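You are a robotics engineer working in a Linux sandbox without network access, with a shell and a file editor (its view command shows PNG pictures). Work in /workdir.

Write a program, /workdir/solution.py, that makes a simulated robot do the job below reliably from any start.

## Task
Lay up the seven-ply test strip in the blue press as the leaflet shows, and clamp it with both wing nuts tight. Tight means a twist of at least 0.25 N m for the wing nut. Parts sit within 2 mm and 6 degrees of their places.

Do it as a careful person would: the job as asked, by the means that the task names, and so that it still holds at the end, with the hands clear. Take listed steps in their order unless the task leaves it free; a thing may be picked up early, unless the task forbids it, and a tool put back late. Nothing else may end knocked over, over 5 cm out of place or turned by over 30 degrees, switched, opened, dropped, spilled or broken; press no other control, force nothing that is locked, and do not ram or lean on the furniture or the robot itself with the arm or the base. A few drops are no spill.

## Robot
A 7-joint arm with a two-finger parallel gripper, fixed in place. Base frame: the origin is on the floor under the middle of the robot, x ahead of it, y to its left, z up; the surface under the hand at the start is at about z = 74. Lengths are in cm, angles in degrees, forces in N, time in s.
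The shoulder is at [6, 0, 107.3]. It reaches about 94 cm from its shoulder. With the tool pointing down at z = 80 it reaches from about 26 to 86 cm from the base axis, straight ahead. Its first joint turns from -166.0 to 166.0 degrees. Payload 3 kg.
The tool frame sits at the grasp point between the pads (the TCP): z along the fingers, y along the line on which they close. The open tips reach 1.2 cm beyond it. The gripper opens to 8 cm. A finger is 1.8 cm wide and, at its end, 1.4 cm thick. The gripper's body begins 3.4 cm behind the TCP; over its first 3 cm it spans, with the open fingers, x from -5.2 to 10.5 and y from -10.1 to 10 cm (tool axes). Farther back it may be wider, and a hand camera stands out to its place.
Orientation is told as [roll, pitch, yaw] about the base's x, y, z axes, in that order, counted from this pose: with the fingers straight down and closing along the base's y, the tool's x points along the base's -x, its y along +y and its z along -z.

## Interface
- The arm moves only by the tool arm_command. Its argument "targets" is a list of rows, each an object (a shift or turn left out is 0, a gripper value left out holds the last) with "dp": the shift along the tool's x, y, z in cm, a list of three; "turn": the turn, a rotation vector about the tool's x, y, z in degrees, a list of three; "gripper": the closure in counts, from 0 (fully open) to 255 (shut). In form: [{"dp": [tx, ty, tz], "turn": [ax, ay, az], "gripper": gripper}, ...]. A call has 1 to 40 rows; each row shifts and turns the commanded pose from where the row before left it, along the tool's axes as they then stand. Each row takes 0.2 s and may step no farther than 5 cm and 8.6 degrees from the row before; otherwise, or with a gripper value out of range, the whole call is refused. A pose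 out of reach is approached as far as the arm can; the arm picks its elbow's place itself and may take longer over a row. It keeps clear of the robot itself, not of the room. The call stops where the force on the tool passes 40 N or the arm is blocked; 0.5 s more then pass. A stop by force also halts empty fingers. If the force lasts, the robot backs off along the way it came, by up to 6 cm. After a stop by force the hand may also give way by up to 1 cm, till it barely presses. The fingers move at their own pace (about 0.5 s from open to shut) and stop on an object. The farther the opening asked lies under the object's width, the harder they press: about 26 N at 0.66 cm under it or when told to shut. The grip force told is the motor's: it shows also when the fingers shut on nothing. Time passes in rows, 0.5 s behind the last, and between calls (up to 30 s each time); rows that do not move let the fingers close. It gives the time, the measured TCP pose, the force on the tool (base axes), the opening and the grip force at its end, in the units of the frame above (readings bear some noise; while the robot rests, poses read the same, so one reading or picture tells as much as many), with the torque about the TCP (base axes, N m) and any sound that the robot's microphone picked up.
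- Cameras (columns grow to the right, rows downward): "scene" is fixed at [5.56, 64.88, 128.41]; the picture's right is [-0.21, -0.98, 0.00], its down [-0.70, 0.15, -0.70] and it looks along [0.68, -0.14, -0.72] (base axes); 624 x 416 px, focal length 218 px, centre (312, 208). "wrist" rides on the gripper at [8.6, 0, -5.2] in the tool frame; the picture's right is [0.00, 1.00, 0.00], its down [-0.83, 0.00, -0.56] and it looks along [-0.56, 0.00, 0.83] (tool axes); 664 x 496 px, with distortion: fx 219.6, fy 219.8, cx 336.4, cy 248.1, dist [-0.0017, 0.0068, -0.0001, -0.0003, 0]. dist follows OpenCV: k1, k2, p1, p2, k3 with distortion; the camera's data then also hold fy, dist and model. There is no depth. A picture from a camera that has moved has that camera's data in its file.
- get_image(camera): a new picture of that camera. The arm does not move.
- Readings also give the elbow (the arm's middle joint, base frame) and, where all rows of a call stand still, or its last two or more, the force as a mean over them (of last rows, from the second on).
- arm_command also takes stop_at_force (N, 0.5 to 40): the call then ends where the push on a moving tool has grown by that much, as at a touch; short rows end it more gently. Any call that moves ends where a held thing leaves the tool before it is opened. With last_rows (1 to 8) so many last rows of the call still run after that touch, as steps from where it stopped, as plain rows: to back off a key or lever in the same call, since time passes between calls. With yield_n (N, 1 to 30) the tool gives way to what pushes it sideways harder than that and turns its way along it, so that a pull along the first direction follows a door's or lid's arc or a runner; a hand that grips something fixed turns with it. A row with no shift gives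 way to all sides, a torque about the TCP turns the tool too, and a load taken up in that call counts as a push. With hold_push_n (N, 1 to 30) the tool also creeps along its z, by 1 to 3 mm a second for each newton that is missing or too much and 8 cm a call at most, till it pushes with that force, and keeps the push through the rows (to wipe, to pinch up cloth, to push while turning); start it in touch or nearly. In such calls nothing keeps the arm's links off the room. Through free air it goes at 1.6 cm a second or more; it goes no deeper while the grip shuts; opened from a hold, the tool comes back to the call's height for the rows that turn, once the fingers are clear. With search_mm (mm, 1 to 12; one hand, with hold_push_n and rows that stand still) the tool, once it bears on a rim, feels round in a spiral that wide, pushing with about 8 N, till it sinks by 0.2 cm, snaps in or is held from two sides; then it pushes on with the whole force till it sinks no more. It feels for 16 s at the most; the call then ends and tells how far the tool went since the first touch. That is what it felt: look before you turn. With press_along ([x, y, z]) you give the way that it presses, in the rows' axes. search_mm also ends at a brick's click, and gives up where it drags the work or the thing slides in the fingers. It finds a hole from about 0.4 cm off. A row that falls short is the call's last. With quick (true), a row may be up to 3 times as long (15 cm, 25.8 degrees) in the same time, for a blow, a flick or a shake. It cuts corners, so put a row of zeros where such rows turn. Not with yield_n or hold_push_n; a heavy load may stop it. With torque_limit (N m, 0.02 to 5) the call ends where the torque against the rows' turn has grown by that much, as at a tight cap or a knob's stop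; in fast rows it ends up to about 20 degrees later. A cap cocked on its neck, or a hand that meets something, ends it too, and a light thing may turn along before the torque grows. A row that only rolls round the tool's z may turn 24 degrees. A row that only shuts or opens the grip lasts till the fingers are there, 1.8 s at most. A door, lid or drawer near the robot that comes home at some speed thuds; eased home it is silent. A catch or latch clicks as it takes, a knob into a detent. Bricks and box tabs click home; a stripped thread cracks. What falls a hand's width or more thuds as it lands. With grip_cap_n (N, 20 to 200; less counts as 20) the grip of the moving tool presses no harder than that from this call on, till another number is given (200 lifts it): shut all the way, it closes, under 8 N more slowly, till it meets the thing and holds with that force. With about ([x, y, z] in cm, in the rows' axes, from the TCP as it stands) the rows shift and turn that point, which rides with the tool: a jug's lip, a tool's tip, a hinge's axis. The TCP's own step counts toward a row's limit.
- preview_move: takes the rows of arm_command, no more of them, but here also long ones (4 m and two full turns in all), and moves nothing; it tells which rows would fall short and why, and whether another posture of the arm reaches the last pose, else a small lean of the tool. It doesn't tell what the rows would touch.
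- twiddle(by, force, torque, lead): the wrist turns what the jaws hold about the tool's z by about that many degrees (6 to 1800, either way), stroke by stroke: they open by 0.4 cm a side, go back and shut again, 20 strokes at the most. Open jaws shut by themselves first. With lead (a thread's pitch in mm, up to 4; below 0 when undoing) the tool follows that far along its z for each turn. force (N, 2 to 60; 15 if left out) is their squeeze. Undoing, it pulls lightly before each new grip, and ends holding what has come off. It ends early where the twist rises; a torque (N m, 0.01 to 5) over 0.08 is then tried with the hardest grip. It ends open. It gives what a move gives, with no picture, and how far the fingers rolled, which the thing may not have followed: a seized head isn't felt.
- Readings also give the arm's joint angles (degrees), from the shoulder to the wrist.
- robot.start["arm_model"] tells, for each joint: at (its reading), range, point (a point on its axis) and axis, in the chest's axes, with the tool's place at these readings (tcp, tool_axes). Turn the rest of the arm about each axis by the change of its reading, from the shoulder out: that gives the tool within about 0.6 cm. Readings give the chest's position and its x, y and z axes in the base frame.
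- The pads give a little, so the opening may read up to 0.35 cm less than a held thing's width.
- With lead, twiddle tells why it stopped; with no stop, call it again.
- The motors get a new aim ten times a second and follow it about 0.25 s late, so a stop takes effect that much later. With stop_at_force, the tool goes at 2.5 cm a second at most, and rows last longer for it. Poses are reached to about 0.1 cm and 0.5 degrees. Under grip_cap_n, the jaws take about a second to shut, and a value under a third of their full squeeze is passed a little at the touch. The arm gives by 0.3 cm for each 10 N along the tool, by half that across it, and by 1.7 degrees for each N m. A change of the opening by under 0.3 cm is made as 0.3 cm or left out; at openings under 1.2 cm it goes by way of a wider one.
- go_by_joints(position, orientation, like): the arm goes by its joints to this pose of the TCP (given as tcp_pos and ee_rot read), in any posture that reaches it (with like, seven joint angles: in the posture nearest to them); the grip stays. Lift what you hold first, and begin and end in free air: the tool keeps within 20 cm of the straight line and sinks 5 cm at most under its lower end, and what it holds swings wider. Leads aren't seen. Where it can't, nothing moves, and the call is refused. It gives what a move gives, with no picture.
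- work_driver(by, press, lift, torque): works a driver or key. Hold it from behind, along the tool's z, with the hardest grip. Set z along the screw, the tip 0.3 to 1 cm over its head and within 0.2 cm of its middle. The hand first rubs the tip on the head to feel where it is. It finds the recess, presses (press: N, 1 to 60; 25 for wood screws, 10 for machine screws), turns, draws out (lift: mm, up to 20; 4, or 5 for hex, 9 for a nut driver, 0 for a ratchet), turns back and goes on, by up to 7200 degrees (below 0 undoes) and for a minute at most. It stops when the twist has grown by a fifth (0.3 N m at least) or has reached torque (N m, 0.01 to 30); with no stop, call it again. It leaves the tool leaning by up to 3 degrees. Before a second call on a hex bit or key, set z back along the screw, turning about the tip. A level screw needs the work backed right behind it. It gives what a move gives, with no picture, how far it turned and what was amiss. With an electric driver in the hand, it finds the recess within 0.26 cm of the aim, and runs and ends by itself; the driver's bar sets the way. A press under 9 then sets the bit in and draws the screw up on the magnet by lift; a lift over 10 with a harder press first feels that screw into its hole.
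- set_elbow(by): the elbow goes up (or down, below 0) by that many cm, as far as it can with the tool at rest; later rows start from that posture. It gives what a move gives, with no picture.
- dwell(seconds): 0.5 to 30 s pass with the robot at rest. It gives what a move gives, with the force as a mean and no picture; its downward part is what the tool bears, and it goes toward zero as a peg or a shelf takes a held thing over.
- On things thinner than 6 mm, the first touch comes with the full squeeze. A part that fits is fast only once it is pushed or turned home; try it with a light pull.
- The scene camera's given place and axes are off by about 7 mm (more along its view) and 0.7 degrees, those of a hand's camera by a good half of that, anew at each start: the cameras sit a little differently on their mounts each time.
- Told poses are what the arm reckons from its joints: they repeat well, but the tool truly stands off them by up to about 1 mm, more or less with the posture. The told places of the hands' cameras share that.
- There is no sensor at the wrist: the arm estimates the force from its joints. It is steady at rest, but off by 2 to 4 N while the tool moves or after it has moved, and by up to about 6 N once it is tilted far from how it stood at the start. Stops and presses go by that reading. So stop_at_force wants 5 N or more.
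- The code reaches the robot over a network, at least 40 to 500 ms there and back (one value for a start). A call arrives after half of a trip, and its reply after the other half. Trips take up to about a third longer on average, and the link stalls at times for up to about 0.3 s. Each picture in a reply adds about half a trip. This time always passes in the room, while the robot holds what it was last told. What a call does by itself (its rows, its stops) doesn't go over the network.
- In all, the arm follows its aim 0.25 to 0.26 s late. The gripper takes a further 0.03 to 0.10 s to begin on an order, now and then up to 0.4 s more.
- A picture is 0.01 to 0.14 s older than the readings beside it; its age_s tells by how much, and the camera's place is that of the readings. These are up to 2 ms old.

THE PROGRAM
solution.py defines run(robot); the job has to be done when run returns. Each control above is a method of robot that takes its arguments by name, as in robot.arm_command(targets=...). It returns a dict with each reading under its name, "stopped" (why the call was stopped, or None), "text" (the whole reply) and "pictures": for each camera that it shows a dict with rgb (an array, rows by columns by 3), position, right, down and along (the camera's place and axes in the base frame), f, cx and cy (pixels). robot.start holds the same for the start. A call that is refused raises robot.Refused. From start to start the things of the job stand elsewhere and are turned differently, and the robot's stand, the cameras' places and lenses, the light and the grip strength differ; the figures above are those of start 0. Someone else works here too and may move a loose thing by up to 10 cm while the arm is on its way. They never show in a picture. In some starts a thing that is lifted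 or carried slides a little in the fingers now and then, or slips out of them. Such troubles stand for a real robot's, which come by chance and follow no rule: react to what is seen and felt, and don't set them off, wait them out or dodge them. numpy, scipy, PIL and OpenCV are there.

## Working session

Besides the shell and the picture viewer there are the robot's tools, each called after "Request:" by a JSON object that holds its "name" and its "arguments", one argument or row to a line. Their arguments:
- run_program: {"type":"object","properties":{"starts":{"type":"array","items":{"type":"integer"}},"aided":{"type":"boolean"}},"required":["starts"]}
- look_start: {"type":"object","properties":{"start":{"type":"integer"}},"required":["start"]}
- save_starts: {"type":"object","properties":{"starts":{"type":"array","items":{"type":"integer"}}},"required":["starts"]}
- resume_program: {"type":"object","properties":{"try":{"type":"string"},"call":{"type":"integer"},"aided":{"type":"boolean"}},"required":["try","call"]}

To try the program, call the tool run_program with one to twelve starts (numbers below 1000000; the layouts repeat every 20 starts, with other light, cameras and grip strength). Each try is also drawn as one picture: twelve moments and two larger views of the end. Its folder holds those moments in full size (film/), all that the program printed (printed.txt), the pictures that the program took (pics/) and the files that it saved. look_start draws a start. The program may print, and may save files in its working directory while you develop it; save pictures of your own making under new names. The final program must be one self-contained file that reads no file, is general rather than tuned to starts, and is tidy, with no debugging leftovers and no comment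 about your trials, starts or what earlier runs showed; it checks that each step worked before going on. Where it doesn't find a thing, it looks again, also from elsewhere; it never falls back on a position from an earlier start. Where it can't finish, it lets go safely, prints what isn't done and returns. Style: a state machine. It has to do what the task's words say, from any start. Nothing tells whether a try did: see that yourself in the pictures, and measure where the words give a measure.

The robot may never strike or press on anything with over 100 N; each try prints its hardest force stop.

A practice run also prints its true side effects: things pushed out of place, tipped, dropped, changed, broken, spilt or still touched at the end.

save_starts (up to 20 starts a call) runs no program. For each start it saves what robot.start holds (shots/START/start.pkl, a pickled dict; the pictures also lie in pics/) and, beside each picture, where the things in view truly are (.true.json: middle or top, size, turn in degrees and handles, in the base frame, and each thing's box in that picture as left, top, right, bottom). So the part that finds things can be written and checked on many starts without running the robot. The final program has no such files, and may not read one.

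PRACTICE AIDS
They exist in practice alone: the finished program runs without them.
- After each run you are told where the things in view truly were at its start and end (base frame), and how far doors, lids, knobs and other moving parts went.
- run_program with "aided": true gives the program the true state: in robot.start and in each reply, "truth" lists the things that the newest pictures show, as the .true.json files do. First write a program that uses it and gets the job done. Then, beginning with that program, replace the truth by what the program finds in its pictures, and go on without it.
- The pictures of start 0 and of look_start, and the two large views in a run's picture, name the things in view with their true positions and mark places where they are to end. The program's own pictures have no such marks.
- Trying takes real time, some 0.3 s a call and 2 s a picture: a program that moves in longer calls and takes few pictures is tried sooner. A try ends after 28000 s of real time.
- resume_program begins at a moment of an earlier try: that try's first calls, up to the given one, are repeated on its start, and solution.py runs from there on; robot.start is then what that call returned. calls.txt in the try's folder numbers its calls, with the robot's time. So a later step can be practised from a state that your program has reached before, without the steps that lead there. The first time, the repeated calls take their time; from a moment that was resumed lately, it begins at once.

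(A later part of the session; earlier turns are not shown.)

View /workdir/v/m.png

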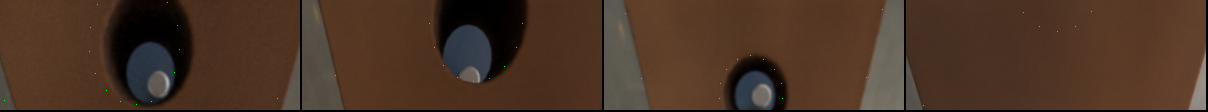

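```bash
cd /workdir && wc -l src/*.py && cat src/f_job.py
```

```text
   158 src/a_head.py
   389 src/b_vision.py
   239 src/c_arm.py
   160 src/d_bench.py
   271 src/e_plan.py
   677 src/f_job.py
    71 src/z_debug.py
  1965 total

# ---------------------------------------------------------------- the job

SETBACKS, STROKES = 14, 70  # the most setbacks in one step, and the most strokes for both nuts
AWKWARD = 20  # a part whose best grip costs more than this is first slid to a better place
SURE = 0.78  # the score from which a find is noted at once
EMPTY = 0.12  # fingers that shut farther than this hold nothing
ENTRY = 0.4  # how far short of its place a crossband is lowered
TWIST, GIVE = 0.55, 1.7  # the twist that a nut is brought to (N m), and the wrist's give for each N m
# Fingers that stand FORK apart meet a nut's wings at CONTACT degrees from their line; a stroke begins PLAY before.
FORK, CONTACT, PLAY = 3.2, 32, 33


class Job:
    """The state machine: each state is a method that returns the next one."""

    def __init__(self, robot):
        self.robot, self.arm = robot, Arm(robot)
        self.bench = Bench(self.arm.shoulder)
        self.planner = Planner(self.arm, self.bench)
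        self.steps, self.views = recipe(), []
        self.part = self.grip = self.goal = self.slide = None
        self.holding = self.refuted = False
        self.leads, self.spoilt = [], []
        self.setbacks = self.refusals = self.firm = self.strokes = 0
        self.nut = None

    def run(self):
        state = self.survey
        state = self.__dict__.pop('resume', state)  #D
        while state:
            self.mark(state)  #D
            try:
                state = state()
            except (Trouble, ValueError, self.robot.Refused) as trouble:
                log('TROUBLE', trouble)  #D
                print('Setback: %s.' % trouble)
                self.setbacks += 1
                if state in (self.give_up, self.finish):
                    return
                state = self.recover if self.setbacks <= SETBACKS else self.give_up

    @property
    def step(self):
        return self.steps[min(len(self.bench.laid), len(self.steps) - 1)]

    @property
    def held(self):
        """The held part's pose in the tool frame."""
        return inv(self.grip.hold)

    @property
    def cruise(self):
        """The height at which the tool travels; the long beam may dip, so it is carried higher."""
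        return CRUISE + 4 * (self.holding and self.part.kind is BEAM)

    @property
    def butting(self):
        """The way in which the step's crossband is slid home."""
        return np.sign(self.step.x) * self.bench.press.pose[:3, 0]

    # -- getting about

    def reach(self, target):
        """Go to a pose through free air; tells whether there was a way."""
        goal = None if target is None else self.arm.solve(target)
        load = apply(self.held, np.vstack(solids(self.part.kind))) if self.holding else np.zeros((1, 3))
        obstacles = self.bench.obstacles(self.part if self.holding else None)
        way = goal is not None and self.planner.way(goal, obstacles, load)
        for joints in way or ():
            self.arm.swing(joints)
        return bool(way)

    def travel(self, target):
        if not self.reach(target):
            raise Trouble('there is no clear way')

    def rise(self):
        arm, height = self.arm, self.cruise
        if arm.aim[2, 3] < height - 0.5:
            high = arm.over(arm.aim, height)
            arm.move(hover(arm.aim, min(arm.aim[2, 3] + 1.2, height)),
                     hover(arm.aim, height) if high is None else high, step=2.2)

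    def look_from(self, target):
        """A picture from this pose; none where the arm cannot go."""
        arm, obstacles = self.arm, self.bench.obstacles()
        joints = arm.solve(target)
        clear = (joints is not None and obstacles.room(target, 8) > 1.5
                 and obstacles.gap(arm.forearm(joints), FOREARM) > 0.5)
        return [arm.look()] if clear and self.reach(target) else []

    def look_round(self, place, height):
        """Pictures of a place from several sides, leaning where it is far, near or hemmed in."""
        arm, views = self.arm, []
        azimuth = heading(place - arm.shoulder)
        for yaw in np.array((-80, 0, 80) if arm.joints[6] > -45 else (80, 0, -80)) + (0, 30, -30)[self.setbacks % 3]:
            for inward, lean in ((0, 0), (4, 10), (-6, -10), (9, 20), (-12, -15), (15, 25)):
                spot = shift(*place[:2], TABLE + height) @ turn(z=azimuth) @ shift(-inward) @ turn(y=-lean)
                seen = self.look_from(spot @ tool_turn(yaw=yaw))
                views += seen
                if seen:
                    break
        return views

    # -- states: finding out where things are

    def survey(self):
        """Sweep the bench from above until the press is found."""
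        arm, bench = self.arm, self.bench
        arm.open_to(8)
        sweep = (-35, -6, 23, 52, 80)
        for azimuths in (sweep[::-1] if arm.joints[0] > 23 else sweep, (105, 60, 15, -30, -60, -90)):
            for azimuth in azimuths:
                self.views += self.look_from(arm.polar(azimuth, 55, TABLE + 29) @ tool_turn(pitch=18))
            arm.eye.balance(self.views)
            found = bench.spot(self.views, [PRESS])
            if found:
                bench.press = press = found[0]
                if press.pose[:2, 1] @ (press.pose[:2, 3] - arm.shoulder[:2]) > 0:
                    press.pose = press.pose @ turn(z=180)
                bench.leaflet = spot_leaflet(self.views, press)
                bench.note(bench.spot(self.views, (FACE, CORE, BAND, PLATE, BEAM)), SURE)
                return self.calibrate
        raise Trouble('the press is not in sight')

    def calibrate(self):
        """Look at the press from all round, to learn both its place and the camera's true seat."""
        bench, press, close = self.bench, self.bench.press, []
        for x, y, height, pitch, yaw in ((-9, 0, 12, 0, 180), (7, 0, 17, 0, 180), (-9, -2, 19, 12, -90),
                                         (9, -2, 19, 12, -90), (0, 4, 13, -25, -90), (9, 0, 12, 0, 0),
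                                         (-7, 0, 17, 0, 0)):
            close += self.look_from(press.pose @ shift(x, y, height) @ tool_turn(0, pitch, yaw))
        marks = [press] + bench.waiting
        for thing in marks:
            thing.pose = level(thing.pose, TABLE + thing.kind.top)
        refine(marks, self.views + close, ON_BENCH, eye=self.arm.eye)
        log('seat', twist_of(self.arm.eye.seat), 'press', twist_of(press.pose), press.dbg)  #D
        bench.waiting = [thing for thing in bench.waiting if thing.confirmed]
        refine([press], close, ON_BENCH, (3, 2, 2))
        log('press', twist_of(press.pose), press.dbg)  #D
        if press.score < 0.5:
            raise Trouble('the press cannot be measured')
        press.pose = level(press.pose, TABLE + PRESS.top)
        self.views += close
        bench.leaflet = spot_leaflet(self.views, press) or bench.leaflet
        log('leaflet', bench.leaflet and (twist_of(inv(press.pose) @ bench.leaflet.pose), bench.leaflet.dbg))  #D
        return self.sound_bed

    def probe(self, tools, opening=0.0):
        """Bring the fingers over the handiest of these poses in the press; gives that pose."""
        arm, obstacles = self.arm, self.bench.obstacles()
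        ways = [(abs(joints[6] - arm.joints[6]), tool) for tool in tools for joints in [arm.posture(tool, obstacles)]
                if joints is not None and obstacles.gap(apply(tool, BODY)) > 0.4]
        if not ways:
            raise Trouble('the press is out of reach')
        tool = min(ways, key=lambda way: way[0])[1]
        self.travel(arm.over(tool))
        if abs(arm.opening - opening) > 0.1:
            arm.open_to(opening)
        arm.move(hover(tool, self.bench.press.pose[2, 3] + GUIDE_TOP + 3.2))
        return tool

    def sound(self, x, height):
        """Touch what lies in the press; tells by how much it stands over this height."""
        arm = self.arm
        tool = self.probe([self.bench.press.pose @ shift(x, 0, height + 1.2) @ tool_turn(yaw=yaw) for yaw in (0, 180)])
        if arm.glide(shift(z=0.7) @ tool, step=0.4, stop_at_force=9):
            arm.glide(shift(z=-0.8) @ tool, step=0.06, stop_at_force=7)
        error = arm.tool[2, 3] - tool[2, 3]
        log('sound', round(error, 2))  #D
        self.rise()
        return error

    def sound_bed(self):
        """Touch the empty press bed to learn its height."""
        error = self.sound(0, 0)
        if abs(error) > 0.4:
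            raise Trouble('the press bed is not where it was seen')
        self.bench.press.pose = shift(z=error) @ self.bench.press.pose
        return self.gauge

    def gauge(self):
        """Touch the guides from between them, across the press and along it, to learn where its middle is."""
        arm, press = self.arm, self.bench.press
        for axis, place, play in ((1, (GUIDES_X[0], 0), 1.32), (0, (0, GUIDE_Y), 1.9)):
            tool = self.probe([press.pose @ turn(z=flip) @ shift(*place, 2.6) @ DOWN for flip in (0, 180)])
            way, touches = press.pose[:3, axis], []
            arm.lower(tool, 9)
            for side in (way, -way):
                arm.move(shift(*(side * (play - 0.6))) @ tool)
                arm.glide(shift(*(side * (play + 0.6))) @ tool, step=0.06, stop_at_force=7)
                touches.append((arm.tool - tool)[:3, 3] @ way)
            arm.move(tool)
            self.rise()
            log('gauge', axis, np.mean(touches).round(3), (np.ptp(touches) / 2).round(3))  #D
            if abs(np.ptp(touches) / 2 - play) < 0.12:
                press.pose = shift(*(np.mean(touches) * way)) @ press.pose
        return self.take_stock

    def scan(self, fallen):
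        """Look from more places while any part is missing; gives the finds, of which only the sure ones are noted."""
        arm, bench, finds = self.arm, self.bench, []
        middle = heading(bench.press.pose[:3, 3] - arm.shoulder)
        for azimuth, radius in ((32, 70), (48, 62), (-32, 70), (0, 62), (20, 38), (-20, 38), (65, 55), (-50, 55)):
            if bench.missing():
                place = arm.polar(middle + azimuth, radius, TABLE + 23)
                views = self.look_from(place @ tool_turn(pitch=12))
                if fallen:
                    views += self.look_from(place @ tool_turn(yaw=90))
                finds += bench.spot(views, bench.missing(), fallen=fallen)
                bench.note(finds, SURE)
                self.views += views
        return finds

    def take_stock(self):
        """Find all parts anew, now that the camera's seat is known."""
        bench = self.bench
        bench.waiting = []
        finds = bench.spot(self.views, bench.missing())
        bench.note(finds, SURE)
        bench.note(finds + self.scan(fallen=False))
        bench.note(filter(bench.bears_washer, bench.spot(self.views, [BOARD])))
        bench.furnish()
        log('stock', [(t.kind.name[:5], t.middle.round(1).tolist()) for t in bench.waiting])  #D
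        return self.choose

    def search(self):
        """Look round the places where something went amiss, then all over, until no part is missing."""
        bench, finds = self.bench, []
        self.arm.open_to(8)
        for place in self.leads:
            views = self.look_round(place, 18)
            near = [thing for thing in bench.waiting if thing.kind is not BOARD and norm(thing.middle - place) < 16]
            doubtful = [thing for thing in near if not remeasure(thing, views, ON_BENCH).confirmed]
            bench.waiting = [thing for thing in bench.waiting if thing not in doubtful]
            if bench.missing():
                finds += bench.spot(views, bench.missing(), place, fallen=True)
                bench.note(finds, SURE)
            bench.waiting += [thing for thing in doubtful if thing is not self.part and thing.kind in bench.missing()]
            if not bench.missing():
                break
        self.leads = []
        if self.setbacks % 3:
            bench.note(finds)
        if self.step.kind in bench.missing():
            bench.note(finds + self.scan(fallen=True))
        return self.choose

    # -- states: taking a part

    def agenda(self):
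        """The parts to deal with next: what fell into the press, nuts that the beam would hem in, the step's own."""
        bench, kind = self.bench, self.step.kind
        parts = [thing for thing in bench.waiting if thing.astray and bench.in_press(thing)]
        if parts:
            return sorted(parts, key=lambda thing: -thing.middle[2])
        if kind is BEAM:
            parts = [thing for thing in bench.waiting if thing.kind is NUT and bench.from_studs(thing.middle) < 13
                      and not thing.shifted]
        return parts + sorted((thing for thing in bench.waiting if thing.kind is kind),
                              key=lambda thing: (not thing.astray, tilt(thing.pose) > 20, norm(thing.middle[:2])))

    def choose(self):
        """Pick the part to take next, and a grip for it."""
        if len(self.bench.laid) == len(self.steps):
            return self.tighten
        if self.setbacks > SETBACKS:
            return self.give_up
        if self.step.kind is NUT and STOP: return None  #D
        for self.part in self.agenda():
            if self.seated() and self.part.kind in (BEAM, WASHER, NUT):
                return self.tick_off
            if self.seated() and not self.refuted:
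                return self.inspect
            if self.seated() and self.part.kind is BAND and self.step.x < 0 and not self.refusals:
                return self.close_up
            if self.part.kind is NUT and not self.part.examined:
                return self.examine
            self.grip, cost = self.planner.best_grip(self.part, self.step, self.spoilt)
            self.slide = self.planner.sliding(self.part, self.step, cost) if cost > AWKWARD + self.setbacks else None
            if self.slide is not None:
                return self.drag
            if self.grip:
                return self.approach
        raise Trouble('no %s can be taken' % self.step.kind.name)

    def drag(self):
        """Bear on the part with the shut fingers and slide it toward where it can be taken."""
        arm, part = self.arm, self.part
        tool = self.planner.pressing(part, self.slide)
        self.travel(arm.over(tool))
        arm.open_to(8)
        planned = part.pose
        self.locate([arm.look()], ON_BENCH, (8, 6, 4, 3, 2, 2))
        if differs(planned, part.pose, 0.5, 4):
            return self.choose
        arm.open_to(0)
        arm.move(shift(z=1.0) @ tool)
        arm.glide(shift(z=-0.5) @ tool, step=0.1, stop_at_force=7)
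        arm.glide(shift(*self.slide) @ arm.aim, step=0.3, hold_push_n=8, press_along=(-arm.aim[2, :3]).tolist())
        self.leads = [part.middle + self.slide]
        self.bench.waiting.remove(part)
        self.setbacks += 1
< truncated lines 314-366 >
....opening)
            raise Trouble('the grip missed the %s' % part.kind.name)
        held = inv(arm.tool) @ part.pose
        held[1, 3] = self.held[1, 3]
        self.grip = Grip(inv(held), self.grip.opening, arm.opening + 0.12)
        self.holding, self.refuted, self.refusals = True, False, 0
        self.rise()
        return self.carry

    def measure_held(self):
        """Check that the part is still held, and see how far it has slid between the pads."""
        arm, kind = self.arm, self.part.kind
        if arm.opening < EMPTY or abs(arm.opening - self.grip.width) > 0.6:
            raise Trouble('the %s has slipped' % kind.name)
        seen = fit_held(Thing(kind, arm.tool @ self.held), arm.look())
        change = twist_of(inv(arm.tool) @ seen.pose @ self.grip.hold)
        log('in hand', change, round(seen.score, 2), getattr(seen, 'dbg', ''))  #D
        if seen.confirmed:
            change[[1, 3, 5]] *= kind is NUT
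            self.grip = self.grip._replace(hold=self.grip.hold @ inv(pose_of(change)))

    def carry(self):
        """Bring the part over its seat, or over a place aside if it cannot be seated as it is held."""
        planner, part = self.planner, self.part
        if part.kind in (BEAM, NUT):
            self.measure_held()
        for _ in range(3):
            seat = planner.seating(part, self.step, self.grip) if self.refusals < 3 else None
            self.goal = planner.parking(part, self.grip, self.refusals // 2) if seat is None else seat
            if self.goal is None:
                raise Trouble('there is no place for the %s' % part.kind.name)
            hold = self.grip.hold
            self.travel(self.arm.over(self.goal @ hold, self.cruise))
            self.measure_held()
            if not differs(hold, self.grip.hold, 0.25, 8 if part.kind is NUT else 3):
                break
        if seat is None:
            return self.park
        return {BEAM: self.mount, WASHER: self.mount, NUT: self.start_thread}.get(part.kind, self.lay)

    # -- states: putting it down

    def park(self):
        arm, part = self.arm, self.part
        tool = letting_go(part.kind, self.goal, self.held)
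        arm.move(shift(z=2) @ tool)
        arm.lower(shift(z=-0.35) @ tool, 7, steps=10)
        part.pose, part.examined, part.shifted = arm.tool @ self.held, False, True
        self.setbacks += 1
        self.let_go()
        if part.kind is not NUT:
            part.pose = self.goal
        return self.choose

    def let_go(self):
        self.arm.open_to(self.grip.width + 1.0)
        self.holding = False
        self.rise()

    def lay(self):
        """Lower a ply or the plate between the guides and let it go just over the stack."""
        arm, step = self.arm, self.step
        tool = letting_go(step.kind, self.goal, self.held)
        if step.kind is BAND:
            tool = shift(*(-ENTRY * self.butting)) @ tool
            if step.x < 0:
                tool = hover(tool, max(tool[2, 3], (self.goal @ self.grip.hold)[2, 3] + BAND.size[2] + 0.15))
        above = shift(z=GUIDE_TOP + 0.5 - step.base) @ tool
        arm.move(above)
        arm.settle(above, 0.06, 0.4 if step.kind is BAND else 0.15)
        arm.lower(tool, 12)
        log('let go', twist_of(inv(self.bench.press.pose) @ arm.tool @ self.held))  #D
        if arm.tool[2, 3] > tool[2, 3] + 0.2:
            raise Trouble('the %s does not go in' % step.name)
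        return self.butt if step.kind is BAND else self.release

    def butt(self):
        """Let a crossband down onto the stack and slide it up to the stop or its neighbour."""
        arm = self.arm
        if self.step.x < 0:
            arm.glide(shift(*(2 * ENTRY * self.butting)) @ arm.aim, step=0.1, stop_at_force=7)
            log('at stop', twist_of(inv(self.bench.press.pose) @ arm.tool @ self.held))  #D
        arm.open_to(self.grip.width + 0.4)
        self.holding = False
        low = squared(arm.aim)
        low = hover(low, self.goal[2, 3] - BAND.size[2] + 0.1 + tip_depth(low))
        if differs(arm.aim, low, 0.05, 1.0):
            arm.move(low)
        self.slide_home(self.butting)
        log('butted', twist_of(inv(self.bench.press.pose) @ arm.tool @ self.held))  #D
        return self.release

    def slide_home(self, way):
        arm = self.arm
        arm.open_to(0)
        if abs(arm.opening - BAND.size[1]) < 0.4:
            arm.glide(shift(*(2 * ENTRY * way)) @ arm.aim, step=0.1, stop_at_force=8)

    def close_up(self):
        """A ply's last crossband rides on the middle one if that has strayed, so slide that one home again."""
        arm, opening = self.arm, BAND.size[1] + 1.0
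        self.refusals += 1
        place = self.bench.laid[-1].pose @ shift(z=1.3 - BAND.size[2])
        arm.lower(self.probe([place @ tool_turn(yaw=yaw) for yaw in (0, 180)], opening), 9)
        self.slide_home(-self.butting)
        log('closed up', twist_of(inv(self.bench.press.pose) @ arm.tool @ DOWN))  #D
        arm.open_to(opening)
        self.rise()
        return self.inspect

    def over_stud(self):
        """Bring the part's hole onto the tip of the stud, feeling for it if need be; gives the final tool pose."""
        arm, step = self.arm, self.step
        tool = letting_go(step.kind, self.goal, self.held)
        above = shift(z=STUD_TOP + 0.5 - step.base) @ self.goal @ self.grip.hold
        arm.move(above)
        arm.settle(above, 0.04, 0.12 if step.kind is BEAM else 1.0)
        return tool

    def mount(self):
        """Slide the beam or a washer down over the studs."""
        arm, tool = self.arm, self.over_stud()
        for _ in range(2):
            arm.glide(hover(arm.aim, tool[2, 3]), step=0.4, stop_at_force=9)
            if arm.tool[2, 3] > tool[2, 3] + 0.3:
                arm.feel()
        log('let go', twist_of(inv(self.bench.press.pose) @ arm.tool @ self.held))  #D
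        if arm.tool[2, 3] > tool[2, 3] + 0.3:
            raise Trouble('the %s does not go over the stud' % self.step.name)
        return self.release

    def start_thread(self):
        """Set the nut on the stud's tip, turn it under a light push, and try it with a light pull."""
        arm, nut, stud = self.arm, self.part, self.planner.seat(self.step)
        self.over_stud()
        if arm.glide(shift(z=-1.3) @ arm.aim, step=0.1, stop_at_force=7):
            raise Trouble('the nut has missed the stud')
        log('touch', twist_of(inv(stud) @ arm.tool @ self.held))  #D
        if self.refusals:
            arm.feel()
        arm.glide(*(screwed(arm.aim, stud, angle) for angle in np.arange(7.5, 271, 7.5)), hold_push_n=5)
        log('first', twist_of(inv(stud) @ arm.tool @ self.held))  #D
        yaw, height = heading((arm.tool @ self.held)[:3, 0]), arm.tool[2, 3]
        arm.glide(shift(z=0.7) @ arm.aim, step=0.07, stop_at_force=16)
        if arm.tool[2, 3] > height + 0.4 and arm.reply['wrist_force'][2] > -7:
            raise Trouble('the thread has not caught')
        log('pulled', twist_of(inv(stud) @ arm.tool @ self.held))  #D
        nut.pose = shift(*stud[:2, 3], self.bench.press.pose[2, 3] + STUD_TOP - 0.75 * PITCH) @ turn(z=yaw)
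        self.let_go()
        return self.tick_off

    def release(self):
        self.part.pose, self.part.astray = self.goal, True
        self.let_go()
        return self.inspect

    def seated(self):
        """Whether the part looks to be in the step's place."""
        kind = self.step.kind
        if self.part.kind is not kind:
            return False
        offset = inv(self.planner.seat(self.step)) @ self.part.pose
        if kind is NUT:
            return self.part.examined and norm(offset[:2, 3]) < 0.3 and abs(offset[2, 3]) < 1.1 and tilt(offset) < 6
        askew = 0 if kind is WASHER else abs((heading(offset[:3, 0]) + 90) % 180 - 90)
        heights = apply(offset, outline(kind)[0] * (1, 1, 0))[:, 2]
        return norm(offset[:2, 3]) < 0.5 and abs(heights).max() < 0.5 and askew < 3

    def inspect(self):
        """Look whether a part is on its stud, or feel whether it lies flat on the stack; a crossband at its joint."""
        step = self.step
        if step.kind in (BEAM, WASHER):
            seen = remeasure(self.part, [self.arm.look()], ON_BENCH * (0.2, 0.2, 3, 3, 3, 0.2), (5, 4, 3, 2, 2))
            log('placed', step.name, twist_of(inv(self.goal) @ seen.pose), seen.dbg)  #D
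            self.part.pose = seen.pose
            self.refuted = seen.score < 0.5 or not self.seated()
        else:
            x = step.x + 2.3 * (step.kind is BAND and step.x < 1)
            self.refuted = abs(self.sound(x, step.base + step.kind.size[2])) > 0.17
        if self.refuted:
            raise Trouble('the %s does not lie right' % step.name)
        return self.tick_off

    def tick_off(self):
        self.bench.waiting.remove(self.part)
        self.part.examined = False
        if self.part.kind is not NUT:
            self.part.pose = self.planner.seat(self.step)
        self.bench.laid.append(self.part)
        self.part, self.spoilt, self.setbacks, self.refuted = None, [], 0, False
        return self.choose

    # -- states: clamping

    def straddle(self, nut):
        """The pose in which the fingers stand beside a threaded nut's wings, and how far the wrist can turn on."""
        tools = [nut.pose @ shift(z=1.9) @ tool_turn(yaw=yaw + CONTACT + PLAY) for yaw in (90, 270)]
        ways = [(115 - joints[6], tool) for tool in tools
                for joints in [self.arm.posture(tool, self.bench.obstacles())] if joints is not None]
        if not ways:
            raise Trouble('a nut is out of reach')
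        return max(ways, key=lambda way: way[0])

    def bears_twist(self, nut):
        """Push on by small steps; the twist shows both in the torque and in how far the wrist gives."""
        arm = self.arm
        for _ in range(8):
            arm.glide(screwed(arm.aim, nut.pose, 2.5))
            torque, give = arm.reply['wrist_torque'][2], twist_of(inv(arm.tool) @ arm.aim)[5]
            log('proof', torque, round(give / 1.7, 2))  #D
            nut.twist = (torque + give / GIVE) / 2
            if nut.twist > TWIST:
                return True
        return False

    def drive(self, nut, angle, pace):
        """Turn a threaded nut with the fingers' sides; tells how far it went and whether it resisted."""
        arm = self.arm
        self.travel(arm.over(self.straddle(nut)[1]))
        if abs(arm.opening - FORK) > 0.2:
            arm.open_to(FORK)
        if not nut.examined:
            seen = remeasure(nut, [arm.look()], (0.05, 0.05, 0.1, 0.5, 0.5, 15))
            log('threaded', twist_of(inv(nut.pose) @ seen.pose), seen.score)  #D
            if seen.confirmed:
                nut.pose = nut.pose @ turn(z=twist_of(inv(nut.pose) @ seen.pose)[5])
        room, tool = self.straddle(nut)
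        if differs(arm.aim, arm.over(tool), 0.5, 20):
            self.travel(arm.over(tool))
        nut.examined = arm.glide(hover(tool, tool[2, 3] + 2.2), tool, step=1.0, stop_at_force=12)
        if not nut.examined:
            raise Trouble('the fingers have landed on a wing')
        sweep = min(angle + PLAY, room)
        stops = [screwed(tool, nut.pose, sweep * share) for share in (0.5, 1)]
        resisted = not arm.glide(*stops, swing=pace, torque_limit=TWIST + 0.1) and self.bears_twist(nut)
        turned = max(0, (heading(tool[:3, 0]) - heading(arm.tool[:3, 0]) + 30) % 360 - 30 - PLAY)
        nut.pose = screwed(nut.pose, nut.pose, turned)
        log('stroke', round(turned), arm.reply['wrist_torque'][2], resisted, nut.pose[2, 3] - self.bench.press.pose[2, 3])  #D
        eased = arm.aim @ turn(z=-12)
        arm.move(eased, hover(eased, CRUISE))
        return turned, resisted

    def tighten(self):
        """Bring the two nuts down by turns, so that the beam stays level, until neither will go farther."""
        nuts = self.bench.laid[-2:]
        nut = self.nut = nuts[self.nut is nuts[0]]
        height = nut.pose[2, 3] - self.planner.seat(self.step)[2, 3]
        self.strokes += 1
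        if self.strokes > STROKES:
            return self.give_up
        if height < -0.6:
            return self.lose_nut
        turned, resisted = self.drive(nut, 180, 8) if height > 0.2 else self.drive(nut, 110, 3.6)
        if resisted and height > 0.5:
            raise Trouble('a nut jams on its stud')
        self.firm = self.firm + 1 if resisted and turned < 20 else 0
        if self.firm < 2:
            return self.tighten
        print('Done: the strip is clamped, with twists of %.2f and %.2f N m.' % (nuts[0].twist, nuts[1].twist))
        return self.finish

    def lose_nut(self):
        """A nut that turns without end is not on its stud: its step is to be done again."""
        place = self.bench.laid.index(self.nut)
        self.steps.append(self.steps.pop(place))
        self.leads, self.strokes = [self.bench.laid.pop(place).middle], 0
        return self.search

    # -- states: setbacks and the end

    def recover(self):
        """Draw back; go on with a part that is still held, else look for it."""
        arm, part = self.arm, self.part
        if not self.bench.homes:
            self.bench, self.views = Bench(arm.shoulder), []
            self.planner.bench = self.bench
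            return self.survey
        arm.read(self.robot.dwell(seconds=0.5))
        if self.holding and arm.opening > EMPTY:
            self.grip = self.grip._replace(width=arm.opening + 0.12)
            self.refusals += 1
            self.rise()
            return self.carry
        if self.holding:
            here, there = arm.tool[:3, 3], part.middle
            way = norm(here[:2] - there[:2])
            self.leads = list(np.linspace(here, there, int(way / 18) + 1 + (way > 8)))
        elif part:
            self.leads = [part.middle]
        self.holding = False
        if part in self.bench.waiting:
            self.bench.waiting.remove(part)
        self.rise()
        return self.search

    def give_up(self):
        """Tell what is left to do, and put down what is held."""
        arm, left = self.arm, [step.name for step in self.steps[len(self.bench.laid):]]
        print('Not done: %s.' % ', '.join(left + ['tightening the nuts']))
        if self.holding:
            with suppress(Trouble, self.robot.Refused):
                self.rise()
                goal = self.planner.parking(self.part, self.grip)
                self.travel(None if goal is None else arm.over(goal @ self.grip.hold, self.cruise))
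            for height in np.linspace(arm.aim[2, 3], TABLE + 1.2, 6)[1:]:
                if not arm.glide(hover(arm.aim, height), step=0.2, stop_at_force=8):
                    break
            self.let_go()
        return self.finish

    def finish(self):
        """Take the hand well clear of the work."""
        arm = self.arm
        self.rise()
        arm.open_to(8)
        arm.move(shift(z=8) @ arm.aim)
        return None


def run(robot):
    Job(robot).run()
```

```bash
cd /workdir && cat src/e_plan.py && cat bm.py
```

```text
# ---------------------------------------------------------------- planning grips and ways

Step = namedtuple('Step', 'name kind x base')
# hold: the tool's pose in the part's frame.  width: what the shut fingers should then span.
Grip = namedtuple('Grip', 'hold opening width')
LEANS = (0, -8, 8, -16, 16, -24, 24, -32, 32, 40, 48)


def recipe():
    """The leaflet's steps: each part's place along the press and the height that it rests on."""
    steps, base = [], 0.0
    for ply, kind in enumerate((FACE, BAND, CORE, BAND, CORE, BAND, FACE, PLATE, BEAM, WASHER, NUT), 1):
        places = {BAND: (7.06, 0.06, -7.06), WASHER: (STUD_X, -STUD_X), NUT: (STUD_X, -STUD_X)}.get(kind, (0.0,))
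        for number, x in enumerate(places, 1):
            name = kind.name + (' %d' % number) * (len(places) > 1) + (' of ply %d' % ply) * (ply <= 7)
            steps.append(Step(name, kind, x, base))
        base += kind.size[2]
    return steps


# Where along its length a part may be held, best first: the heavy ones would pivot if held far from their middle.
OFFSETS = {BAND: (0, 0.8, -0.8, 1.6, -1.6, 2.4, -2.4), WASHER: (0,), PLATE: (-1.5, 0, 1.3, -2.8, 2.8),
           BEAM: (-4.6, -3, -5.6, -1.5, 0, 1.5, 3, 5)}
OFFSETS[FACE] = OFFSETS[CORE] = (-1.5, 0, 1.3, 5.6, 6.6, -5.6, 7.6, -7.6, 3.5, -3.5, 9.2, -9.2)


def edge_grips(part):
    """Ways to take a flat part by its edges, each with its cost."""
    kind = part.kind
    length, width, thickness = kind.size
    depths = {PLATE: (0.85, 0.6, 0.38), BEAM: (1.9, 1.1)}.get(kind, thickness + np.array([0.55, 0.2, -0.08]))
    ways = [(0, yaw, width) for yaw in range(0, 360, 20 if kind is WASHER else 180)]
    ways += [(2, yaw, length) for yaw in (90, 270) if kind is BAND]
    for (cost, yaw, span), pitch, roll in product(ways, LEANS[:-1], (0, -3, 3, -6, 6, -12, 12)):
        lean = tool_turn(roll, pitch)
        reach = tip_depth(lean) - span / 2 * abs(np.tan(np.radians(roll)))
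        for (rank, offset), (shallow, depth), spare in product(enumerate(OFFSETS[kind]), enumerate(depths), (1.4, 0.7)):
            if span + spare <= 8 and (span == width or abs(offset) < 2) and not (roll and depth < 0.35):
                yield (cost + 0.5 * rank + 1.2 * shallow + (spare < 1) + 0.1 * abs(pitch) + roll ** 2 / 11,
                       Grip(turn(z=yaw) @ shift(offset, 0, reach - depth) @ lean, span + spare, span))


def standing_grips():
    """Ways to take a wing nut that stands: by its wing tips, by its hub or, if it is hemmed in, by one wing."""
    ways = [(abs(skew) / 3 + 3 * (z > 2), 0, z, 90 + skew, NUT_SPAN, 1.4) for z in (1.6, 2.6) for skew in (0, 10, -10)]
    ways += [(1 + abs(skew) / 12, 0, 1.6, skew, 2 * HUB_RADIUS, 1.4) for skew in (0, 15, -15, 30, -30, 42, -42)]
    ways += [(8 + abs(skew) / 12, x, 2.6, skew, WING_THICKNESS, 1.2 + abs(skew) / 25)
             for x, skew in product((2.1, -2.1), (0, 20, -20, 40, -40))]
    for (cost, x, z, yaw, width, spare), flip, pitch, cramped in product(ways, (0, 180), LEANS, (0, 1)):
        hold = shift(x, 0, z) @ tool_turn(0, pitch, yaw + flip)
        yield cost + 0.1 * abs(pitch) + 2 * cramped, Grip(hold, width + spare - 0.6 * cramped, width)


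def lying_grips(nut):
    """Ways to take a wing nut that lies on its side: by its wing tips, by its hub or by one wing."""
    ways = [(0.0, (0, 0, 1.7), (1, 0, 0), NUT_SPAN, (0, 10, -10, 20, -20)),
            (0.5, (0, 0, 0.75), (0, 0, 1), 1.4, (0, 12, -12, 24, -24))]
    ways += [(1.0, (side * 1.8, 0, 1.45), (0.67 * side, 0, -0.74), 1.4, (0, 10, -10)) for side in (1, -1)]
    hub, *wings = solids(NUT)
    skin = np.vstack([hub] + [np.linspace(wing, np.roll(wing, 2, 0), 8).reshape(-1, 3) for wing in wings])
    for cost, centre, closing, width, skews in ways:
        x, y, z = apply(nut.pose, centre)
        for skew, flip, pitch, extra, spare in product(skews, (90, 270), LEANS, (0, 0.4), (1.5, 0.9)):
            lean = tool_turn(0, pitch, heading(nut.pose[:3, :3] @ closing) + flip + skew)
            tool = shift(x, y, max(z - 0.87 + extra, TABLE + 0.08) + tip_depth(lean)) @ lean
            hold = inv(nut.pose) @ tool
            along, across, depth = apply(inv(hold), skin).T
            between = across[(abs(along) < 1.05) & (depth < 1.3)]
            if len(between) > 8:
                span, middle = np.ptp(between), (between.min() + between.max()) / 2
                awkwardness = 0.1 * abs(skew) + 0.02 * abs(pitch) + 3 * extra + (spare < 1)
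                yield (cost + awkwardness + 2 * max(span - width - 0.3, 0),
                       Grip(hold @ shift(0, middle), span + spare, (span + width) / 2))


def grips(part):
    if part.kind is not NUT:
        return edge_grips(part)
    return standing_grips() if tilt(part.pose) < 20 else lying_grips(part)


def letting_go(kind, goal, held):
    """The tool's pose for opening: the part just over its goal, the fingertips clear of what it rests on."""
    tool = goal @ inv(held)
    sole = apply(goal, np.vstack(solids(kind)))[:, 2].min()
    return shift(z=0.1 + max(0.0, sole - tool[2, 3] + tip_depth(tool, kind.size[1]))) @ tool


class Planner:
    """Chooses grips, places to put things down and ways that keep the hand clear."""

    def __init__(self, arm, bench):
        self.arm, self.bench = arm, bench

    def seat(self, step):
        """The pose in which the step's part is to end."""
        return self.bench.press.pose @ shift(step.x, 0, step.base + (0 if step.kind is NUT else step.kind.size[2]))

    def easiest(self, goals, part, grip, favourite=None):
        """The goal at which the hand has room and the arm is most at ease; None if there is none."""
        obstacles, options = self.bench.obstacles(part), []
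        favourite = self.arm.joints[6] if favourite is None else favourite
        for goal in goals:
            tool = letting_go(part.kind, goal, inv(grip.hold))
            room = obstacles.room(tool, grip.width + 1.0, 0.45)
            joints = self.arm.posture(tool, obstacles) if room > 0.12 else None
            if joints is not None:
                options.append(((abs(joints[6] - favourite) + abs(joints[4])) / 400 - min(room, 0.3), goal))
        return min(options, key=lambda option: option[0])[1] if options else None

    def seating(self, part, step, grip):
        """The pose in the press to which the part can be brought with this grip; else None."""
        _, closing, fingers, place = grip.hold[:3].T
        on_axis = fingers[2] < -0.985 and norm(place[:2]) < 1
        if part.kind is not step.kind or abs(closing[2]) > 0.13 or part.kind is NUT and not on_axis:
            return None
        flips = range(0, 360, 30 if part.kind in (WASHER, NUT) else 180)
        return self.easiest([self.seat(step) @ turn(z=flip) for flip in flips], part, grip,
                            -185 if part.kind is NUT else None)

    @staticmethod
    def resting(nut, grip):
        """How a nut so held can be set on the bench: upright enough to stand, else flat on its hub, else as it is."""
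        axis = np.cross(grip.hold[:3, 2], (0, 0, -1))
        poses = [turn(*(slant * axis / (norm(axis) + 1e-9))) for slant in range(0, 23, 2)]
        poses += [turn(x=np.copysign(90, -grip.hold[1, 2])), shift(*-nut.pose[:3, 3]) @ nut.pose]
        for pose in poses:
            pose = shift(z=TABLE - apply(pose, np.vstack(solids(NUT)))[:, 2].min()) @ pose
            if Obstacles().grip_room(pose @ grip.hold, grip.opening, grip.width) > 0.12:
                break
        return pose

    def racking(self, part, grip):
        """A pose for a flat part on a vacant place of its rack; None if there is none."""
        others, kind = self.bench.obstacles(part), part.kind
        homes = [shift(z=kind.size[2] - home.kind.size[2]) @ home.pose for home in self.bench.homes
                 if home.kind.size[:2] == kind.size[:2] and (home.pose[2, 3] > TABLE + 1.5 or kind is BEAM)]
        homes = [home for home in homes if others.gap(apply(shift(z=0.25) @ home, solids(kind)[0])) > 0.05]
        flips = range(0, 360, 30 if kind is WASHER else 180)
        return self.easiest([home @ turn(z=flip) for home, flip in product(homes, flips)], part, grip)

    def parking(self, part, grip, skip=0):
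        """A pose aside for the part; a nut goes on the bare bench, if it must lie then so that it can be stood up."""
        if part.kind is not NUT:
            return self.racking(part, grip)
        pose, obstacles = self.resting(part, grip), self.bench.obstacles(part)
        righting = [other for cost, other in grips(Thing(NUT, pose))
                    if tilt(pose) > 30 and cost < 1 and other.hold[2, 2] < -0.5]

        def rightable(goal):
            return any(obstacles.grip_room(goal @ hold, opening, width) > 0.3
                       and self.arm.posture(goal @ hold, obstacles) is not None for hold, opening, width in righting)

        for fussy, (x, y, _) in product((True, False), self.bench.free_places(part)[skip:]):
            goals = [shift(x, y) @ turn(z=yaw) @ pose for yaw in range(0, 360, 20)]
            goal = self.easiest(filter(rightable, goals) if fussy else goals, part, grip, -45)
            if goal is not None:
                return goal
        return None

    def sequel(self, part, step, grip):
        """The cost of what follows a grip: nothing if the part can go straight to its seat."""
        if self.seating(part, step, grip) is not None:
            return 0
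        slant = tilt(self.resting(part, grip)) if part.kind is NUT else 90
        return 5 + slant / 6 if slant < 30 else 11 + max(slant - 95, 0) / 5

    def best_grip(self, part, step, spoilt=(), least=np.inf):
        """The cheapest grip that has room and is unlike those that failed, or None, and its cost."""
        obstacles, best = self.bench.obstacles(part), None
        floor = 5 * (part.kind is not step.kind or part.kind is NUT and tilt(part.pose) > 20)
        for cost, grip in sorted(grips(part), key=lambda option: option[0]):
            if cost + floor >= least:
                break
            tool = part.pose @ grip.hold
            if self.arm.too_far(tool):
                continue
            room = obstacles.grip_room(tool, grip.opening, grip.width)
            cost += 6 * max(0.5 - room, 0) + 40 * max(0.05 - room, 0)
            cost += 2 * sum(not differs(tool, other, 0.7, 7) for other in spoilt)
            joints = self.arm.posture(tool, obstacles) if room > -0.15 and cost + floor < least else None
            if joints is not None:
                cost += abs(joints[6] + 45) / 600
                cost += self.sequel(part, step, grip) if cost + floor < least else np.inf
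                if cost < least:
                    best, least = grip, cost
        log('grip', part.kind.name, round(least, 2), best and (twist_of(part.pose @ best.hold @ DOWN), best.opening))  #D
        return best, least

    def pressing(self, part, slide):
        """A pose in which a fingertip's corner can bear on a flat part all through a slide; None if there is none."""
        obstacles, options, way = self.bench.obstacles(part), [], slide / norm(slide)
        extent = min(np.array(part.kind.size[:2]) / 2 / (abs(way @ part.pose[:3, :2]) + 1e-9))
        under = apply(shift(*slide) @ part.pose, lattice((-1.8, 1.8), (-0.4, 0.4), [-part.kind.size[2] - 0.35]))
        aheads = [ahead for ahead in np.arange(0, extent - 1, 2.2)
                  if all(obstacles.gap(point[None] + ahead * way) < 0 for point in under)]
        for ahead, roll, pitch, yaw in product(aheads, (-8, 8), (-8, 8, -18, 18, -28, 28, -36, 36), range(0, 360, 30)):
            lean = tool_turn(roll, pitch, yaw)
            corners = apply(lean, lattice((-0.9, 0.9), (-1.4, 1.4), [1.2]))
            tool = shift(*(part.middle + ahead * way - corners[corners[:, 2].argmin()])) @ lean
            poses = [shift(*(share * slide)) @ tool for share in (0, 0.5, 1)]
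            room = min(obstacles.room(pose, 0.0, 0.3) for pose in poses)
            if room > 0.3 and all(self.arm.posture(pose, obstacles) is not None for pose in poses):
                wrist = abs(self.arm.solve(tool)[6] + 45)
                options.append((ahead / 12 + abs(pitch) / 40 - min(room, 1.0) + wrist / 400, tool))
        return min(options, key=lambda option: option[0])[1] if options else None

    def sliding(self, part, step, least):
        """The best slide after which a flat part that lies far off or hemmed in is easier to take; else None."""
        if part.kind is NUT or tilt(part.pose) > 3 or self.bench.in_press(part):
            return None
        obstacles, pose = self.bench.obstacles(part), part.pose
        sole = apply(shift(z=0.15 - part.kind.size[2]) @ pose, outline(part.kind)[0] * (1, 1, 0))
        best, on_rack = None, sole[:, 2].min() > TABLE + 0.6
        for distance, way in product((1.2, 2.5, 4.5, 6.5, 8.5), circle(4 if on_rack else 12)):
            slide = pose[:3, :3] @ way * distance
            if (on_rack and abs(way[1]) * distance > 1.3
                    or min(obstacles.gap(sole + share * slide) for share in (0.3, 0.6, 1)) < 0.03):
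                continue
            part.pose = shift(*slide) @ pose
            grip, cost = self.best_grip(part, step, least=least - distance / 2)
            part.pose = pose
            if grip and self.pressing(part, slide) is not None:
                best, least = slide, cost + distance / 2
        return best

    def route(self, start, goal, obstacles, load, depth=4):
        """Postures between which the arm can go by its joints without touching anything; None if none are found."""
        arm = self.arm

        def room(joints):
            tool = arm.forward(joints)[0]
            return min(obstacles.room(tool, arm.opening), obstacles.gap(apply(tool, load)),
                       obstacles.gap(arm.forearm(joints), FOREARM - 1))

        count = int(abs(goal - start).max() / 6 + abs(goal - start)[0] / 2) + 2
        path = np.linspace(start, goal, count)
        places = np.array([arm.forward(joints)[0][:3, 3] for joints in path])
        lowest = places[[0, -1], 2].min()
        needed = min(1.2, min(room(start), room(goal)) - 0.15)
        sag, bow = lowest - places[:, 2].min(), norm(places[count // 2] - places[[0, -1]].mean(0))
        if sag < 3 and bow < 17 and all(room(joints) > needed for joints in path[1:-1]):
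            return [goal]
        halfway = (start + goal) / 2
        middle = arm.forward(halfway)[0]
        outward = middle[:2, 3] - arm.shoulder[:2]
        for inward, up in ((0, 0), (0, 3), (-5, 2), (5, 2), (10, 3), (16, 5), (24, 8)) if depth else ():
            via = hover(shift(*(-inward * outward / norm(outward))) @ middle, max(lowest, CRUISE) + up)
            joints = arm.solve(via, halfway)
            if joints is not None and room(joints) > 3.5:
                first = self.route(start, joints, obstacles, load, depth - 1)
                second = first and self.route(joints, goal, obstacles, load, depth - 1)
                return second and first + second
        return None

    def way(self, goal, obstacles, load):
        """A route from where the arm is, if need be one that begins and ends with a rise; None if there is none."""
        arm = self.arm
        route = self.route(arm.joints, goal, obstacles, load)
        for lift in (4, 9, 16):
            ends = [arm.solve(shift(z=lift) @ arm.forward(joints)[0], joints) for joints in (arm.joints, goal)]
            if not route and all(end is not None for end in ends):
                high = self.route(*ends, obstacles, load)
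                route = high and ends[:1] + high + [goal]
        raised = arm.joints - (0, 0, 0, 30, 0, 0, 0)  # an elbow that has swung aside comes back with the forearm raised
        if not route and raised[3] > 40 and self.route(arm.joints, raised, obstacles, load, 0):
            high = self.route(raised, goal, obstacles, load)
            route = high and [raised] + high
        return route

import dv
from dv import *
dv.log=lambda *a:None
R=Run('056_start211'); p=R.job(373,'approach').part
for n in (376,378):
    best=max((remeasure(Thing(BEAM,p.pose@shift(x)),[R.view(n)],ON_BENCH) for x in (0,.7,-.7,1.4,-1.4)),key=lambda t:t.score)
    print(n,twist_of(inv(p.pose)@best.pose),best.score)
seen={}
for d in sorted(glob.glob('runs/0[3-5][0-9]_start*'))[::-1]:
    lay=int(d.split('start')[1])%20
    if lay in seen or not glob.glob(d+'/states.pkl'): continue
    try:
        R=Run(d[5:]); n=[x[0] for x in R.S if x[1]=='mount' and x[2]==14][0]
    except Exception: continue
    j=R.job(n,'mount'); seen[lay]=1; out=''
    for pitch in (-26,-16,-10,0,10,16,26):
        g=j.grip._replace(hold=j.grip.hold@turn(y=pitch))
        out+='.x'[j.planner.racking(j.part,g) is None]
    print(lay,out,end=' | ')
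```

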